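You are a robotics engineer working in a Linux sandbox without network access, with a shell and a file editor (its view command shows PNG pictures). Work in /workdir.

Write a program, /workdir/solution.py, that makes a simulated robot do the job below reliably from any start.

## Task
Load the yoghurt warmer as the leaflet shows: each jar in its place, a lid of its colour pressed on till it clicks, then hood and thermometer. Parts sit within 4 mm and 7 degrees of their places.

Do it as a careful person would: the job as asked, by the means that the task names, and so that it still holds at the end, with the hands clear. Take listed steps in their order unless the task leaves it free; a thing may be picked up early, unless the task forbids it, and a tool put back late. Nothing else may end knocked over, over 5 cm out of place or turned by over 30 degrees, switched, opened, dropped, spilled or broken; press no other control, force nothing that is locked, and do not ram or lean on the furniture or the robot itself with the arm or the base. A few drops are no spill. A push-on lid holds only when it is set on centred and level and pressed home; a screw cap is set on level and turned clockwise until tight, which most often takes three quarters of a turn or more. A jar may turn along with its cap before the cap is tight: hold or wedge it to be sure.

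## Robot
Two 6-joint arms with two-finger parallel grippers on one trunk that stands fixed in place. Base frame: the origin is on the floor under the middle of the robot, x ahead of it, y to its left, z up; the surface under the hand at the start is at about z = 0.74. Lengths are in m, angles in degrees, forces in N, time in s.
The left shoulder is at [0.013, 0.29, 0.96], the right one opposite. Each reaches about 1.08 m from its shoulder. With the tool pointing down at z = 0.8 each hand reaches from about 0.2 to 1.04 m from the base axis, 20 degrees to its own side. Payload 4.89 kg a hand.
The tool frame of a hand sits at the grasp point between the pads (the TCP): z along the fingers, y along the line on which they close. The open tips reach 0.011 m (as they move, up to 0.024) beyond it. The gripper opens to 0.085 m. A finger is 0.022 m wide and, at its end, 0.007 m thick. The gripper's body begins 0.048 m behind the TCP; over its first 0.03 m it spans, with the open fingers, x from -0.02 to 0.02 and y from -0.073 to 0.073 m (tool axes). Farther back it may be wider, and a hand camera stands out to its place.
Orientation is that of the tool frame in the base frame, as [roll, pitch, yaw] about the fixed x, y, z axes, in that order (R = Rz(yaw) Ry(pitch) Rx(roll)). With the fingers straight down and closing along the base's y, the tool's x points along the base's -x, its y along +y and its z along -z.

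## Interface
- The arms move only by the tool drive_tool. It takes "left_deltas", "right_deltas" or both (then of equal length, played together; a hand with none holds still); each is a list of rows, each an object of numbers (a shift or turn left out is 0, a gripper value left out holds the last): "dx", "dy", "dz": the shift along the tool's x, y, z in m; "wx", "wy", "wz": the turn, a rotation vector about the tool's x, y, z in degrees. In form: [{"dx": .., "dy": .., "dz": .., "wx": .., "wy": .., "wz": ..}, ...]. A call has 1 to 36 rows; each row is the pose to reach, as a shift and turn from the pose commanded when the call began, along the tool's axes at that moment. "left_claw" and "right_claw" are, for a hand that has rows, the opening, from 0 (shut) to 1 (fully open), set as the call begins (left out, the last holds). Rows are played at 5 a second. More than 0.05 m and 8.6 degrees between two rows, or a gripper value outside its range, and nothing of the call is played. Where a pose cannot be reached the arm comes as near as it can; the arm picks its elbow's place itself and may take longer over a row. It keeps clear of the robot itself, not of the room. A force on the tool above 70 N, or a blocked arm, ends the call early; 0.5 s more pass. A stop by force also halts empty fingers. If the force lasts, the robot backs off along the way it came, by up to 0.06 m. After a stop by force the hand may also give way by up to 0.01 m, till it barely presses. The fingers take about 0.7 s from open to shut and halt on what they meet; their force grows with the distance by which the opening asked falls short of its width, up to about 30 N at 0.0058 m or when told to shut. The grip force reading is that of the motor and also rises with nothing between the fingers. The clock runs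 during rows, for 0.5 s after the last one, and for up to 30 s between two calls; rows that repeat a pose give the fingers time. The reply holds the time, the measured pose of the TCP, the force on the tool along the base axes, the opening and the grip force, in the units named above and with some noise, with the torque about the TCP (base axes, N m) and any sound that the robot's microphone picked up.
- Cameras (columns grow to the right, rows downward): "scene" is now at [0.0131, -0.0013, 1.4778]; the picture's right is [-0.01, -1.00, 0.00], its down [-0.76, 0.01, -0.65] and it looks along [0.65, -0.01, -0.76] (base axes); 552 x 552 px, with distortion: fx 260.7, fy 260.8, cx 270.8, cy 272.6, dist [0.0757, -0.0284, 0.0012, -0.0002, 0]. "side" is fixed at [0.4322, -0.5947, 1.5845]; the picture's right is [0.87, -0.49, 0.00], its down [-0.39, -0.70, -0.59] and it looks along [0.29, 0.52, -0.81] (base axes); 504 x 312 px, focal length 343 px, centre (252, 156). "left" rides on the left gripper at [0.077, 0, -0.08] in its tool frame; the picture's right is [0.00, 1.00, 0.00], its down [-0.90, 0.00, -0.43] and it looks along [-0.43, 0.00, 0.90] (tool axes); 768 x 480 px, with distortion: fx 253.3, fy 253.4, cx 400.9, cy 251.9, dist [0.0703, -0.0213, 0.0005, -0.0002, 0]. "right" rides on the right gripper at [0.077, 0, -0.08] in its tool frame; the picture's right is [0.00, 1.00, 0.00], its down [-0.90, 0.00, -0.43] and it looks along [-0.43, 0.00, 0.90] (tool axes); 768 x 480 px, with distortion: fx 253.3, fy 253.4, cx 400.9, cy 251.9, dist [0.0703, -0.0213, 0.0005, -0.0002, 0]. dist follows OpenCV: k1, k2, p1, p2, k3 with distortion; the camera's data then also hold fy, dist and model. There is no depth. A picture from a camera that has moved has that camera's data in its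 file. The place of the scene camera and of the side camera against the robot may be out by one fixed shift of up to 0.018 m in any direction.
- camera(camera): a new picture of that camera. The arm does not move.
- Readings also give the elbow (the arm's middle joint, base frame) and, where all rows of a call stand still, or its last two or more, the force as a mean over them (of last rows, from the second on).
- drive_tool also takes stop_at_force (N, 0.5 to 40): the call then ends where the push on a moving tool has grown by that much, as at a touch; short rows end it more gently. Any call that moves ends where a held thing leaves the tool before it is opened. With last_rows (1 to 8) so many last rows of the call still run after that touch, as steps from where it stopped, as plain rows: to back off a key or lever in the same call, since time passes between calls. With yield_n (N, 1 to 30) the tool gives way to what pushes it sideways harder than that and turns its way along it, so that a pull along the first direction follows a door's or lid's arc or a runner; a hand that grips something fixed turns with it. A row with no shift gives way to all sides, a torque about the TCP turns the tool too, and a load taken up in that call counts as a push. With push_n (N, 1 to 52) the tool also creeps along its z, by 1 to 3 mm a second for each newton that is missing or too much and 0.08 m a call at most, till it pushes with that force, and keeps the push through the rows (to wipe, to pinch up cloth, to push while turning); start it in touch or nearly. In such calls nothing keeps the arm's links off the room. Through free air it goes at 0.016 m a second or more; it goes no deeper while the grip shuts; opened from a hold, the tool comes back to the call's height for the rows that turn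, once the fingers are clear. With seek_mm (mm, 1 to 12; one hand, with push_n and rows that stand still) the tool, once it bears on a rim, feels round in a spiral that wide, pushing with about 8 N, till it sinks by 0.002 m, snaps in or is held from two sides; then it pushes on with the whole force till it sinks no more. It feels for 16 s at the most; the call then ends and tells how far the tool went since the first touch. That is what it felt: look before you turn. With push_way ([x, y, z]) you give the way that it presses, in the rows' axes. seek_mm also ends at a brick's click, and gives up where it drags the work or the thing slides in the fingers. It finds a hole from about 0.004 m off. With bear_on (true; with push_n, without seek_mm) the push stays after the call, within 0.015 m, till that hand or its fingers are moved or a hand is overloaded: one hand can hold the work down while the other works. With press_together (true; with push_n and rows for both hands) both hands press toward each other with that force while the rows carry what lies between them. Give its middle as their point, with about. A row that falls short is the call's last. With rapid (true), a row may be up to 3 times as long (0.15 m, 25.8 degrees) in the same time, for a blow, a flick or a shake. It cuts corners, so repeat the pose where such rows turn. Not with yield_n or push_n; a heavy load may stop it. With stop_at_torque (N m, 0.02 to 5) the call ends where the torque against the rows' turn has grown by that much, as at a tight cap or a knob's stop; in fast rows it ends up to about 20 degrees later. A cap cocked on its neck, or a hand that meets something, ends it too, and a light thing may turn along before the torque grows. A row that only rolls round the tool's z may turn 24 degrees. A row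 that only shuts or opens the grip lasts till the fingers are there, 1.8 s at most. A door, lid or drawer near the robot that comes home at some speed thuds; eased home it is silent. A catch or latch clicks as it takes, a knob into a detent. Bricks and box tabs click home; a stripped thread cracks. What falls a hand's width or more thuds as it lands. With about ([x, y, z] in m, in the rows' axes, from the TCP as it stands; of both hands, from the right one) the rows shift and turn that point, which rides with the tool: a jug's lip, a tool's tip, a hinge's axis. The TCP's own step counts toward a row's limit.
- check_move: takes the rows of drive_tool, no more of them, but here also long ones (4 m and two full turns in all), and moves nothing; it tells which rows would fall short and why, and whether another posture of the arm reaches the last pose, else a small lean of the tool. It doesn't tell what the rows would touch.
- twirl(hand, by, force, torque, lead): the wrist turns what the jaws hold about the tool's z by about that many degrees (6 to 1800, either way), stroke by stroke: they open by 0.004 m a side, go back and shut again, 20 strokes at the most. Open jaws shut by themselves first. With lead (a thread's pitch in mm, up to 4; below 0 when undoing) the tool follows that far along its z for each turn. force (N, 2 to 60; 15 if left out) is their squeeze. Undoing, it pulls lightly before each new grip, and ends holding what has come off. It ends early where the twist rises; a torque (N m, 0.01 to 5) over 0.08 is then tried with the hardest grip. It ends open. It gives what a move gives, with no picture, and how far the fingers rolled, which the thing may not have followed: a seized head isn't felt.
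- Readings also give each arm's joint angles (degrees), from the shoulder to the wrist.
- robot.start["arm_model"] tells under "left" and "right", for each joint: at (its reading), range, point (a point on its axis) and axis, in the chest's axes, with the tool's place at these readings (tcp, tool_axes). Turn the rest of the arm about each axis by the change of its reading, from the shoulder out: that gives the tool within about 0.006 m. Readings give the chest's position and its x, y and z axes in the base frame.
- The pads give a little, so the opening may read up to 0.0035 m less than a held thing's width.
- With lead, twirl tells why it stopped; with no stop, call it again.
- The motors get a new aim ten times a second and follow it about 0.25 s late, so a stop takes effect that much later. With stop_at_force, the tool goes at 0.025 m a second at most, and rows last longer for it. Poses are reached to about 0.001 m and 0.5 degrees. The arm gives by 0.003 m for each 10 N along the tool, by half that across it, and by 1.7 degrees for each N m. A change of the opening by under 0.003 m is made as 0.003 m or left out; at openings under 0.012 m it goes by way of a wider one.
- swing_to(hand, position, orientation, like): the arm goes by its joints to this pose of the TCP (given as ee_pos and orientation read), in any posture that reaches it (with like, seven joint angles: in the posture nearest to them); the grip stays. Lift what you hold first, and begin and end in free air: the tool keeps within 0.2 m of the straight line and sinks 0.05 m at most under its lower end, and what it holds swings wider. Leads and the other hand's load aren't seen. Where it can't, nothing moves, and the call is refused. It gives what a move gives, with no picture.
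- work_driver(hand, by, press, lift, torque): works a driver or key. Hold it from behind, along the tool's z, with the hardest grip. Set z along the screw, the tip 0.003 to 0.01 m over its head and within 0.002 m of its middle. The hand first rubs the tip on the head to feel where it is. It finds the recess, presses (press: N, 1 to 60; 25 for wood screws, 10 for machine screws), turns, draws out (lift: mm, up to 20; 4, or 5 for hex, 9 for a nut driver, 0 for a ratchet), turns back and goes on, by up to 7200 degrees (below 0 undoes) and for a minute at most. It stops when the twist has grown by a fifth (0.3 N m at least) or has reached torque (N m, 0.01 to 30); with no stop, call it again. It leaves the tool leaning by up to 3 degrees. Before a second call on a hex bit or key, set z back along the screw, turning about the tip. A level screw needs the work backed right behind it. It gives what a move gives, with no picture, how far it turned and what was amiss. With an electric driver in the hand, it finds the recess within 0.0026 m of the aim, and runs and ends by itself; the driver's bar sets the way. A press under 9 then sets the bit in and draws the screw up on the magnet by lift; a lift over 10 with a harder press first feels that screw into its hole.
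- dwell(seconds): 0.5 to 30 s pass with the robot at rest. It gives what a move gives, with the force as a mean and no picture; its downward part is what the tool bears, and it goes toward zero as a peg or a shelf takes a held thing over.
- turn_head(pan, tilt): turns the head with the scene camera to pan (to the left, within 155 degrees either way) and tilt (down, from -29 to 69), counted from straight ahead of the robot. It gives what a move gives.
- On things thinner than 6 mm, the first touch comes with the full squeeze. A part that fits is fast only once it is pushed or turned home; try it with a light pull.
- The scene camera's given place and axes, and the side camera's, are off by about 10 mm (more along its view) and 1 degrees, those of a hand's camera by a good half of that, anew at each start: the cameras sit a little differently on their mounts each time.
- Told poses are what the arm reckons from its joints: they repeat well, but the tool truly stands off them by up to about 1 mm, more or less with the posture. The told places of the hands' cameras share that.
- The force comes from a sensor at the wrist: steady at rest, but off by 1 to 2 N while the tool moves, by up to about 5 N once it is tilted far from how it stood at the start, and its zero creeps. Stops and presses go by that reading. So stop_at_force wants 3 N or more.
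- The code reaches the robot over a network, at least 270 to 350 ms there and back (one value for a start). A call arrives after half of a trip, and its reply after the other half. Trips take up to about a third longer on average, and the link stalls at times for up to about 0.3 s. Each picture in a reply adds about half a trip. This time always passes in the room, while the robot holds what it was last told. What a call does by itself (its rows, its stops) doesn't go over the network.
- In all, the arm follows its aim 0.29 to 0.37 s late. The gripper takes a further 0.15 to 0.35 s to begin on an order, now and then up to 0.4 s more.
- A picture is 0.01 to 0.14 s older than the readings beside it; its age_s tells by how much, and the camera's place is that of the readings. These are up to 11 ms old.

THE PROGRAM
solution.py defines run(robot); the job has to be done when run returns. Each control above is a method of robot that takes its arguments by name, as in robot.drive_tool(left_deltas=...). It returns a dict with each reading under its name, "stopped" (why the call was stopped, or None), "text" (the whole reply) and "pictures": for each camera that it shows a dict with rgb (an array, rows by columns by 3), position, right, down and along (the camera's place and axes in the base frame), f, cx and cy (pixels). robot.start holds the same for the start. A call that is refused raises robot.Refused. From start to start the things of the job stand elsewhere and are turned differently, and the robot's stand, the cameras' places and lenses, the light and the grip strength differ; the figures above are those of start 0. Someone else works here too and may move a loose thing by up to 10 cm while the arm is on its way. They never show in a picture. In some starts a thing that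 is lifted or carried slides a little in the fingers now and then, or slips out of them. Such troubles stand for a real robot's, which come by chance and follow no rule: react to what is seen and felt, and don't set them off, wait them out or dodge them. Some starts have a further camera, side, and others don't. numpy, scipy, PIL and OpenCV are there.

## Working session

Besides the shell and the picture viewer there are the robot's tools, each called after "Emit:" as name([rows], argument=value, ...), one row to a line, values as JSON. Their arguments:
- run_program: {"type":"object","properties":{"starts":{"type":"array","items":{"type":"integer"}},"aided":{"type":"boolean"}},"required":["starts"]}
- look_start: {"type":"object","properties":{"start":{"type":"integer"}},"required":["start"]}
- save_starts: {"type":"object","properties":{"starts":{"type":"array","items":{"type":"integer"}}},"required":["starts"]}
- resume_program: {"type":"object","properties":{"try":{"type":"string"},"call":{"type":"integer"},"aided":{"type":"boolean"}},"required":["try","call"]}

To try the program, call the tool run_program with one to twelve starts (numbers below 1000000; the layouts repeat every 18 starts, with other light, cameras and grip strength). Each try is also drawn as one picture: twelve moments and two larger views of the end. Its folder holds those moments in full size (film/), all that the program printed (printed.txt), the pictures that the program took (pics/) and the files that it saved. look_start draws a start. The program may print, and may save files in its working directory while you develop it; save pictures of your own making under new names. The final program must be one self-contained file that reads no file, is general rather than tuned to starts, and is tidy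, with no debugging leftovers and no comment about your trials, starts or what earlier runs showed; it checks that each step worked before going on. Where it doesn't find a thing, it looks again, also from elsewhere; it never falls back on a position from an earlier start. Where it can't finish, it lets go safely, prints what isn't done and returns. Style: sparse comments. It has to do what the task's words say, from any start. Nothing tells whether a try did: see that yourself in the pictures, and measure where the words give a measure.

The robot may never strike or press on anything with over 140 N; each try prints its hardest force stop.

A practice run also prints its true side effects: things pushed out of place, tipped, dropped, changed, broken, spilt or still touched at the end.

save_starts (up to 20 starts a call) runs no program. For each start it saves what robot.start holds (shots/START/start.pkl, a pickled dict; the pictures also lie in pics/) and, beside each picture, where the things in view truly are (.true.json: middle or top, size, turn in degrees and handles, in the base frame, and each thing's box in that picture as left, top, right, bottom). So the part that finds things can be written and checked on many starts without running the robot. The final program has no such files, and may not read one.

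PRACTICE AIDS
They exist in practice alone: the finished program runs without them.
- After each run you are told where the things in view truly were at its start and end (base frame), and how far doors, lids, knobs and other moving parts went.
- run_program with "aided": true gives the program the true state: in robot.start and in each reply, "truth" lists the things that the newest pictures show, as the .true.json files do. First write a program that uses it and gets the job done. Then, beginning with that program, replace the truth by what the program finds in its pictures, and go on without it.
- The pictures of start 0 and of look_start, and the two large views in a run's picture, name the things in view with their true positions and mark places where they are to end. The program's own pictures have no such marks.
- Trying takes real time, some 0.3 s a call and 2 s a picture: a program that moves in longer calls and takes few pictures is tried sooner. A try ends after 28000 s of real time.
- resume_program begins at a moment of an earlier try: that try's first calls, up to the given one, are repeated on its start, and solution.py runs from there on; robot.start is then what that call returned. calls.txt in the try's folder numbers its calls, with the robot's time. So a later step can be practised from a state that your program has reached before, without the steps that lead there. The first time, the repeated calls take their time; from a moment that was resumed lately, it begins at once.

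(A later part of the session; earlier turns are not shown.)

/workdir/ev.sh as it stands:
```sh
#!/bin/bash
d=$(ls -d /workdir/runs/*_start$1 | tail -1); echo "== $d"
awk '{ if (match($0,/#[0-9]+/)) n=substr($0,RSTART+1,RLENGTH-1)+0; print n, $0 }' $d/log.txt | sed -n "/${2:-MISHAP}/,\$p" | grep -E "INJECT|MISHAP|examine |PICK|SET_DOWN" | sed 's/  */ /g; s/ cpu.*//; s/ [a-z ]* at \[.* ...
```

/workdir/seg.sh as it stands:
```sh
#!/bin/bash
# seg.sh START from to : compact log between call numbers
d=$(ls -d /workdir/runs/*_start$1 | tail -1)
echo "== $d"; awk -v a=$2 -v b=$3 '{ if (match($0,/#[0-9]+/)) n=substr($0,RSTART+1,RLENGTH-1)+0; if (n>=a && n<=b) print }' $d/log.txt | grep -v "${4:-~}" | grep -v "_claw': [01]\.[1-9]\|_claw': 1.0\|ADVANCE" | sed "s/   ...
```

Emit:
run_program(starts=[2,12,13,14,15,16], aided=true)

```text
start 2: the program ran to its end; ended at 1963 s after 840 calls; force stops 0; side effects: none; picture: runs/028_start2/film.png
truly, at the start (base frame, m): yoghurt warmer middle [0.715, 0.13, 0.765], turned -79.0 degrees; jar rack middle [0.756, 0.4, 0.769], turned -89.0 degrees; plain yoghurt jar middle [0.613, -0.289, 0.769], turned -33.0 degrees; plain yoghurt jar middle [0.712, -0.076, 0.769], turned -118.0 degrees; pandan yoghurt jar middle [0.969, -0.07, 0.769], turned 2.0 degrees; pandan yoghurt jar middle [0.852, -0.076, 0.769], turned -159.0 degrees; taro yoghurt jar middle [0.956, -0.239, 0.769], turned 117.0 degrees; taro yoghurt jar middle [0.803, -0.209, 0.769], turned -1.0 degrees; warmer hood middle [0.566, 0.433, 0.771], turned -98.0 degrees; dial thermometer middle [0.537, 0.257, 0.758], turned -179.0 degrees; jar lid middle [0.524, 0.034, 0.746], turned 133.0 degrees; jar lid middle [0.769, -0.296, 0.746],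 turned -90.0 degrees; jar lid middle [0.513, -0.056, 0.746], turned 34.0 degrees; jar lid middle [0.585, -0.373, 0.746], turned 99.0 degrees; jar lid middle [0.514, -0.189, 0.746], turned 21.0 degrees; jar lid middle [0.656, -0.178, 0.746], turned -94.0 degrees
truly, at the end (base frame, m): yoghurt warmer middle [0.715, 0.13, 0.765], turned -79.0 degrees; jar rack middle [0.715, 0.131, 0.779], turned -80.0 degrees; plain yoghurt jar middle [0.665, 0.195, 0.779], turned 7.0 degrees; plain yoghurt jar middle [0.74, 0.207, 0.779], turned -143.0 degrees; pandan yoghurt jar middle [0.678, 0.124, 0.779], turned -25.0 degrees; pandan yoghurt jar middle [0.751, 0.137, 0.779], turned 14.0 degrees; taro yoghurt jar middle [0.691, 0.052, 0.779], turned 157.0 degrees; taro yoghurt jar middle [0.764, 0.067, 0.779], turned -21.0 degrees; warmer hood middle [0.715, 0.13, 0.815], turned -80.0 degrees; dial thermometer middle [0.715, 0.13, 0.824], turned 99.0 degrees; jar lid middle [0.74, 0.207, 0.805], turned -171.0 degrees; jar lid middle [0.665, 0.195, 0.805], turned -79.0 degrees; jar lid middle [0.751, 0.137, 0.805], turned 29.0 degrees; jar lid middle [0.678, 0.124, 0.805], turned 126.0 degrees; jar lid middle [0.691, 0.052, 0.805], turned 24.0 degrees; jar lid middle [0.764, 0.067, 0.805], turned -83.0 degrees
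Setback: the green jar slipped out of the fingers.
Setback: the white jar slipped out of the fingers.
Setback: the purple jar slipped out of the fingers.
Setback: the green jar slipped out of the fingers.
Setback: the purple lid slipped out of the fingers.
Setback: the white lid slipped out of the fingers.
The warmer is loaded.

start 12: the program ran to its end; ended at 1518 s after 605 calls; force stops 0; side effects: none; picture: runs/028_start12/film.png
truly, at the start (base frame, m): yoghurt warmer middle [0.831, 0.217, 0.765], turned -82.0 degrees; jar rack middle [0.863, 0.506, 0.769], turned -86.0 degrees; plain yoghurt jar middle [0.928, -0.096, 0.769], turned 43.0 degrees; plain yoghurt jar middle [0.612, -0.011, 0.769], turned -39.0 degrees; pandan yoghurt jar middle [0.62, 0.094, 0.769], turned -94.0 degrees; pandan yoghurt jar middle [0.813, 0.022, 0.769], turned -139.0 degrees; taro yoghurt jar middle [1.064, -0.173, 0.769], turned 166.0 degrees; taro yoghurt jar middle [0.81, -0.06, 0.769], turned -77.0 degrees; warmer hood middle [0.677, 0.534, 0.771], turned 89.0 degrees; dial thermometer middle [0.651, 0.171, 0.758], turned 89.0 degrees; jar lid middle [0.682, -0.131, 0.746], turned 145.0 degrees; jar lid middle [0.713, -0.041, 0.746], turned 178.0 degrees; jar lid middle [0.828, -0.154, 0.746], turned -176.0 degrees; jar lid middle [0.69, -0.229, 0.746], turned -58.0 degrees; jar lid middle [0.642, 0.366, 0.746], turned 104.0 degrees; jar lid middle [0.871, -0.244, 0.746], turned -175.0 degrees
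truly, at the end (base frame, m): yoghurt warmer middle [0.831, 0.217, 0.765], turned -82.0 degrees; jar rack middle [0.831, 0.217, 0.779], turned -82.0 degrees; plain yoghurt jar middle [0.785, 0.283, 0.779], turned 40.0 degrees; plain yoghurt jar middle [0.859, 0.293, 0.779], turned -55.0 degrees; pandan yoghurt jar middle [0.867, 0.222, 0.779], turned -99.0 degrees; pandan yoghurt jar middle [0.794, 0.211, 0.779], turned -87.0 degrees; taro yoghurt jar middle [1.044, -0.125, 0.769], turned 159.0 degrees; taro yoghurt jar middle [0.878, 0.15, 0.779], turned -84.0 degrees; warmer hood middle [0.677, 0.534, 0.771], turned 89.0 degrees; dial thermometer middle [0.651, 0.171, 0.758], turned 89.0 degrees; jar lid middle [0.682, -0.131, 0.746], turned 145.0 degrees; jar lid middle [0.713, -0.041, 0.746], turned 178.0 degrees; jar lid middle [0.828, -0.154, 0.746], turned -176.0 degrees; jar lid middle [0.69, -0.229, 0.746], turned -58.0 degrees; jar lid middle [0.642, 0.366, 0.746], turned 104.0 degrees; jar lid middle [0.871, -0.244, 0.746], turned -175.0 degrees
Setback: the rack slipped out of the fingers.
Setback: the green jar is not where it was.
Setback: the white jar slipped out of the fingers.
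Setback: the white jar slipped out of the fingers.
Setback: the purple jar slipped out of the fingers.
Setback: no hand can take the purple jar.
Setback: no hand can take the purple jar.
Setback: no hand can take the purple jar.
Setback: no hand can take the purple jar.
Setback: no hand can take the purple jar.
Not fitted: hood, white lid, green lid, purple lid, white lid, green lid, purple lid, purple jar, thermometer.

start 13: the program ran to its end; ended at 1887 s after 797 calls; force stops 0; side effects: none; picture: runs/028_start13/film.png
truly, at the start (base frame, m): yoghurt warmer middle [0.679, 0.192, 0.765], turned -94.0 degrees; jar rack middle [0.771, 0.482, 0.769], turned -81.0 degrees; plain yoghurt jar middle [0.734, -0.057, 0.769], turned 28.0 degrees; plain yoghurt jar middle [0.83, 0.131, 0.769], turned -160.0 degrees; pandan yoghurt jar middle [0.649, -0.355, 0.769], turned 97.0 degrees; pandan yoghurt jar middle [1.003, -0.166, 0.769], turned 46.0 degrees; taro yoghurt jar middle [0.745, -0.166, 0.769], turned 104.0 degrees; taro yoghurt jar middle [0.638, -0.109, 0.769], turned 115.0 degrees; warmer hood middle [0.568, 0.522, 0.771], turned 93.0 degrees; dial thermometer middle [0.487, 0.217, 0.758], turned 21.0 degrees; jar lid middle [0.746, -0.28, 0.746], turned 62.0 degrees; jar lid middle [0.541, -0.155, 0.746], turned -81.0 degrees; jar lid middle [0.609, 0.021, 0.746], turned -4.0 degrees; jar lid middle [0.518, -0.027, 0.746], turned 33.0 degrees; jar lid middle [0.515, 0.097, 0.746], turned -151.0 degrees; jar lid middle [0.582, -0.243, 0.746], turned -15.0 degrees
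truly, at the end (base frame, m): yoghurt warmer middle [0.679, 0.192, 0.765], turned -94.0 degrees; jar rack middle [0.679, 0.193, 0.779], turned -94.0 degrees; plain yoghurt jar middle [0.722, 0.261, 0.779], turned 9.0 degrees; plain yoghurt jar middle [0.648, 0.267, 0.779], turned 174.0 degrees; pandan yoghurt jar middle [0.717, 0.19, 0.779], turned 123.0 degrees; pandan yoghurt jar middle [0.643, 0.196, 0.779], turned 28.0 degrees; taro yoghurt jar middle [0.636, 0.125, 0.779], turned 130.0 degrees; taro yoghurt jar middle [0.711, 0.119, 0.779], turned 95.0 degrees; warmer hood middle [0.68, 0.193, 0.815], turned 86.0 degrees; dial thermometer middle [0.68, 0.194, 0.824], turned 157.0 degrees; jar lid middle [0.648, 0.267, 0.805], turned -94.0 degrees; jar lid middle [0.722, 0.261, 0.805], turned -69.0 degrees; jar lid middle [0.643, 0.196, 0.805], turned -41.0 degrees; jar lid middle [0.717, 0.19, 0.805], turned 44.0 degrees; jar lid middle [0.711, 0.119, 0.805], turned -141.0 degrees; jar lid middle [0.636, 0.125, 0.805], turned -8.0 degrees
Setback: the purple jar is not where it was.
Setback: the green jar slipped out of the fingers.
Setback: the white jar slipped out of the fingers.
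Setback: the purple lid slipped out of the fingers.
Setback: the green lid slipped out of the fingers.
Setback: the white lid slipped out of the fingers.
The warmer is loaded.

start 14: the program ran to its end; ended at 1748 s after 711 calls; force stops 0; side effects: sh jar5 is still touched; picture: runs/028_start14/film.png
truly, at the start (base frame, m): yoghurt warmer middle [0.74, 0.12, 0.765], turned -90.0 degrees; jar rack middle [0.812, 0.478, 0.769], turned -101.0 degrees; plain yoghurt jar middle [0.955, -0.336, 0.769], turned 134.0 degrees; plain yoghurt jar middle [0.773, -0.31, 0.769], turned 85.0 degrees; pandan yoghurt jar middle [0.769, -0.062, 0.769], turned 53.0 degrees; pandan yoghurt jar middle [0.906, -0.144, 0.769], turned -131.0 degrees; taro yoghurt jar middle [0.658, -0.117, 0.769], turned -1.0 degrees; taro yoghurt jar middle [0.87, 0.011, 0.769], turned -175.0 degrees; warmer hood middle [0.607, 0.431, 0.771], turned -94.0 degrees; dial thermometer middle [0.86, 0.302, 0.758], turned 10.0 degrees; jar lid middle [0.571, -0.164, 0.746], turned 79.0 degrees; jar lid middle [0.597, -0.252, 0.746], turned -150.0 degrees; jar lid middle [0.589, 0.249, 0.746], turned 38.0 degrees; jar lid middle [0.603, -0.007, 0.746], turned -82.0 degrees; jar lid middle [0.79, -0.19, 0.746], turned -38.0 degrees; jar lid middle [0.669, -0.35, 0.746], turned -27.0 degrees
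truly, at the end (base frame, m): yoghurt warmer middle [0.74, 0.12, 0.765], turned -90.0 degrees; jar rack middle [0.74, 0.121, 0.779], turned -90.0 degrees; plain yoghurt jar middle [0.955, -0.336, 0.769], turned 134.0 degrees; plain yoghurt jar middle [0.702, 0.192, 0.779], turned 120.0 degrees; pandan yoghurt jar middle [0.779, 0.12, 0.779], turned 84.0 degrees; pandan yoghurt jar middle [0.704, 0.121, 0.779], turned -132.0 degrees; taro yoghurt jar middle [0.778, 0.049, 0.779], turned -16.0 degrees; taro yoghurt jar middle [0.692, -0.1, 0.773], turned -160.0 degrees; warmer hood middle [0.607, 0.431, 0.771], turned -94.0 degrees; dial thermometer middle [0.86, 0.302, 0.758], turned 10.0 degrees; jar lid middle [0.571, -0.164, 0.746], turned 79.0 degrees; jar lid middle [0.597, -0.252, 0.746], turned -150.0 degrees; jar lid middle [0.589, 0.249, 0.746], turned 38.0 degrees; jar lid middle [0.603, -0.007, 0.746], turned -82.0 degrees; jar lid middle [0.79, -0.19, 0.746], turned -38.0 degrees; jar lid middle [0.669, -0.35, 0.746], turned -27.0 degrees
Setback: the fingers missed the rack.
Setback: the green jar slipped out of the fingers.
Setback: the white jar slipped out of the fingers.
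Setback: the purple jar slipped out of the fingers.
Setback: the purple jar is not where it was.
Setback: the purple jar is not where it was.
Setback: something is under the purple jar.
Setback: something is under the purple jar.
Setback: something is under the purple jar.
Setback: something is under the purple jar.
Setback: something is under the purple jar.
Setback: something is under the purple jar.
Setback: something is under the purple jar.
Setback: something is under the purple jar.
      ~~~~~~^^^^^^^^^^^^^^^^^^^^^^^^^^^^^^^^^^^^^^^^^^^^^
  File "solution.py", line 1666, in _mi
    if Dev.mishaps>Dev.limit: raise KeyError('too many mishaps: '+m)
                              ^^^^^^^^^^^^^^^^^^^^^^^^^^^^^^^^^^^^^^
KeyError: 'too many mishaps: something is under the purple jar'

start 15: the program ran to its end; ended at 2166 s after 983 calls; force stops 0; side effects: none; picture: runs/028_start15/film.png
truly, at the start (base frame, m): yoghurt warmer middle [0.797, 0.12, 0.765], turned -82.0 degrees; jar rack middle [0.908, 0.428, 0.769], turned -152.0 degrees; plain yoghurt jar middle [0.798, -0.331, 0.769], turned -46.0 degrees; plain yoghurt jar middle [0.93, -0.13, 0.769], turned 149.0 degrees; pandan yoghurt jar middle [0.813, -0.214, 0.769], turned 42.0 degrees; pandan yoghurt jar middle [0.954, -0.333, 0.769], turned 50.0 degrees; taro yoghurt jar middle [0.633, -0.178, 0.769], turned -144.0 degrees; taro yoghurt jar middle [0.631, -0.315, 0.769], turned -9.0 degrees; warmer hood middle [0.656, 0.381, 0.771], turned -88.0 degrees; dial thermometer middle [0.63, 0.221, 0.758], turned -104.0 degrees; jar lid middle [0.606, -0.003, 0.746], turned -109.0 degrees; jar lid middle [0.712, -0.364, 0.746], turned 10.0 degrees; jar lid middle [0.702,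 -0.087, 0.746], turned -90.0 degrees; jar lid middle [0.817, -0.127, 0.746], turned 113.0 degrees; jar lid middle [0.626, -0.086, 0.746], turned -89.0 degrees; jar lid middle [0.72, -0.168, 0.746], turned -125.0 degrees
truly, at the end (base frame, m): yoghurt warmer middle [0.825, 0.102, 0.765], turned -74.0 degrees; jar rack middle [0.825, 0.102, 0.779], turned -74.0 degrees; plain yoghurt jar middle [0.842, 0.18, 0.779], turned -154.0 degrees; plain yoghurt jar middle [0.77, 0.159, 0.779], turned 119.0 degrees; pandan yoghurt jar middle [0.79, 0.093, 0.779], turned 43.0 degrees; pandan yoghurt jar middle [0.862, 0.113, 0.779], turned 66.0 degrees; taro yoghurt jar middle [0.809, 0.023, 0.779], turned -143.0 degrees; taro yoghurt jar middle [0.881, 0.043, 0.779], turned -108.0 degrees; warmer hood middle [0.825, 0.103, 0.815], turned -74.0 degrees; dial thermometer middle [0.678, 0.177, 0.758], turned -30.0 degrees; jar lid middle [0.842, 0.18, 0.805], turned -108.0 degrees; jar lid middle [0.77, 0.159, 0.805], turned 29.0 degrees; jar lid middle [0.862, 0.113, 0.805], turned -73.0 degrees; jar lid middle [0.79, 0.093, 0.805], turned 108.0 degrees; jar lid middle [0.881, 0.043, 0.805], turned -73.0 degrees; jar lid middle [0.809, 0.023, 0.805], turned -171.0 degrees
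Setback: the rack slipped out of the fingers.
Setback: the purple jar slipped out of the fingers.
Setback: the white jar slipped out of the fingers.
Setback: the green lid slipped out of the fingers.
Setback: the purple lid slipped out of the fingers.
Setback: the hood slipped out of the fingers.
Setback: no hand can take the thermometer.
Setback: no hand can take the thermometer.
Setback: no hand can take the thermometer.
Setback: no hand can take the thermometer.
Setback: no hand can take the thermometer.
Setback: no hand can take the thermometer.
Not fitted: thermometer.

start 16: the program ran to its end; ended at 990 s after 415 calls; force stops 0; side effects: none; picture: runs/028_start16/film.png
truly, at the start (base frame, m): yoghurt warmer middle [0.777, 0.182, 0.765], turned 92.0 degrees; jar rack middle [0.925, 0.545, 0.769], turned -17.0 degrees; plain yoghurt jar middle [1.031, -0.13, 0.769], turned 14.0 degrees; plain yoghurt jar middle [0.814, -0.102, 0.769], turned 3.0 degrees; pandan yoghurt jar middle [0.74, -0.209, 0.769], turned -76.0 degrees; pandan yoghurt jar middle [0.887, -0.27, 0.769], turned -84.0 degrees; taro yoghurt jar middle [0.637, -0.183, 0.769], turned -90.0 degrees; taro yoghurt jar middle [0.771, -0.012, 0.769], turned -69.0 degrees; warmer hood middle [0.612, 0.456, 0.771], turned -97.0 degrees; dial thermometer middle [0.595, 0.265, 0.758], turned -64.0 degrees; jar lid middle [0.557, -0.14, 0.746], turned -79.0 degrees; jar lid middle [0.797, -0.332, 0.746], turned -27.0 degrees; jar lid middle [0.869, -0.018, 0.746], turned -14.0 degrees; jar lid middle [0.57, -0.269, 0.746], turned -71.0 degrees; jar lid middle [0.69, -0.048, 0.746], turned 174.0 degrees; jar lid middle [0.581, 0.066, 0.746], turned -27.0 degrees
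truly, at the end (base frame, m): yoghurt warmer middle [0.777, 0.182, 0.765], turned 92.0 degrees; jar rack middle [0.776, 0.182, 0.779], turned -87.0 degrees; plain yoghurt jar middle [1.031, -0.13, 0.769], turned 14.0 degrees; plain yoghurt jar middle [0.814, -0.102, 0.769], turned 3.0 degrees; pandan yoghurt jar middle [0.822, 0.153, 0.797], turned -95.0 degrees; pandan yoghurt jar middle [0.887, -0.27, 0.769], turned -84.0 degrees; taro yoghurt jar middle [0.811, 0.255, 0.779], turned -87.0 degrees; taro yoghurt jar middle [0.79, -0.048, 0.769], turned -65.0 degrees; warmer hood middle [0.612, 0.456, 0.771], turned -97.0 degrees; dial thermometer middle [0.595, 0.265, 0.758], turned -64.0 degrees; jar lid middle [0.557, -0.14, 0.746], turned -79.0 degrees; jar lid middle [0.797, -0.332, 0.746], turned -27.0 degrees; jar lid middle [0.869, -0.018, 0.746], turned -14.0 degrees; jar lid middle [0.57, -0.269, 0.746], turned -71.0 degrees; jar lid middle [0.69, -0.048, 0.746], turned 174.0 degrees; jar lid middle [0.581, 0.066, 0.746], turned -27.0 degrees
Setback: the green jar slipped out of the fingers.
Setback: the green jar is not where it was.
Setback: the green jar is not where it was.
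Setback: the green jar is not where it was.
Setback: the green jar is not where it was.
Setback: the green jar is not where it was.
Not fitted: hood, white lid, green lid, purple lid, white lid, green lid, purple lid, white jar, green jar, purple jar, white jar, green jar, thermometer.
```

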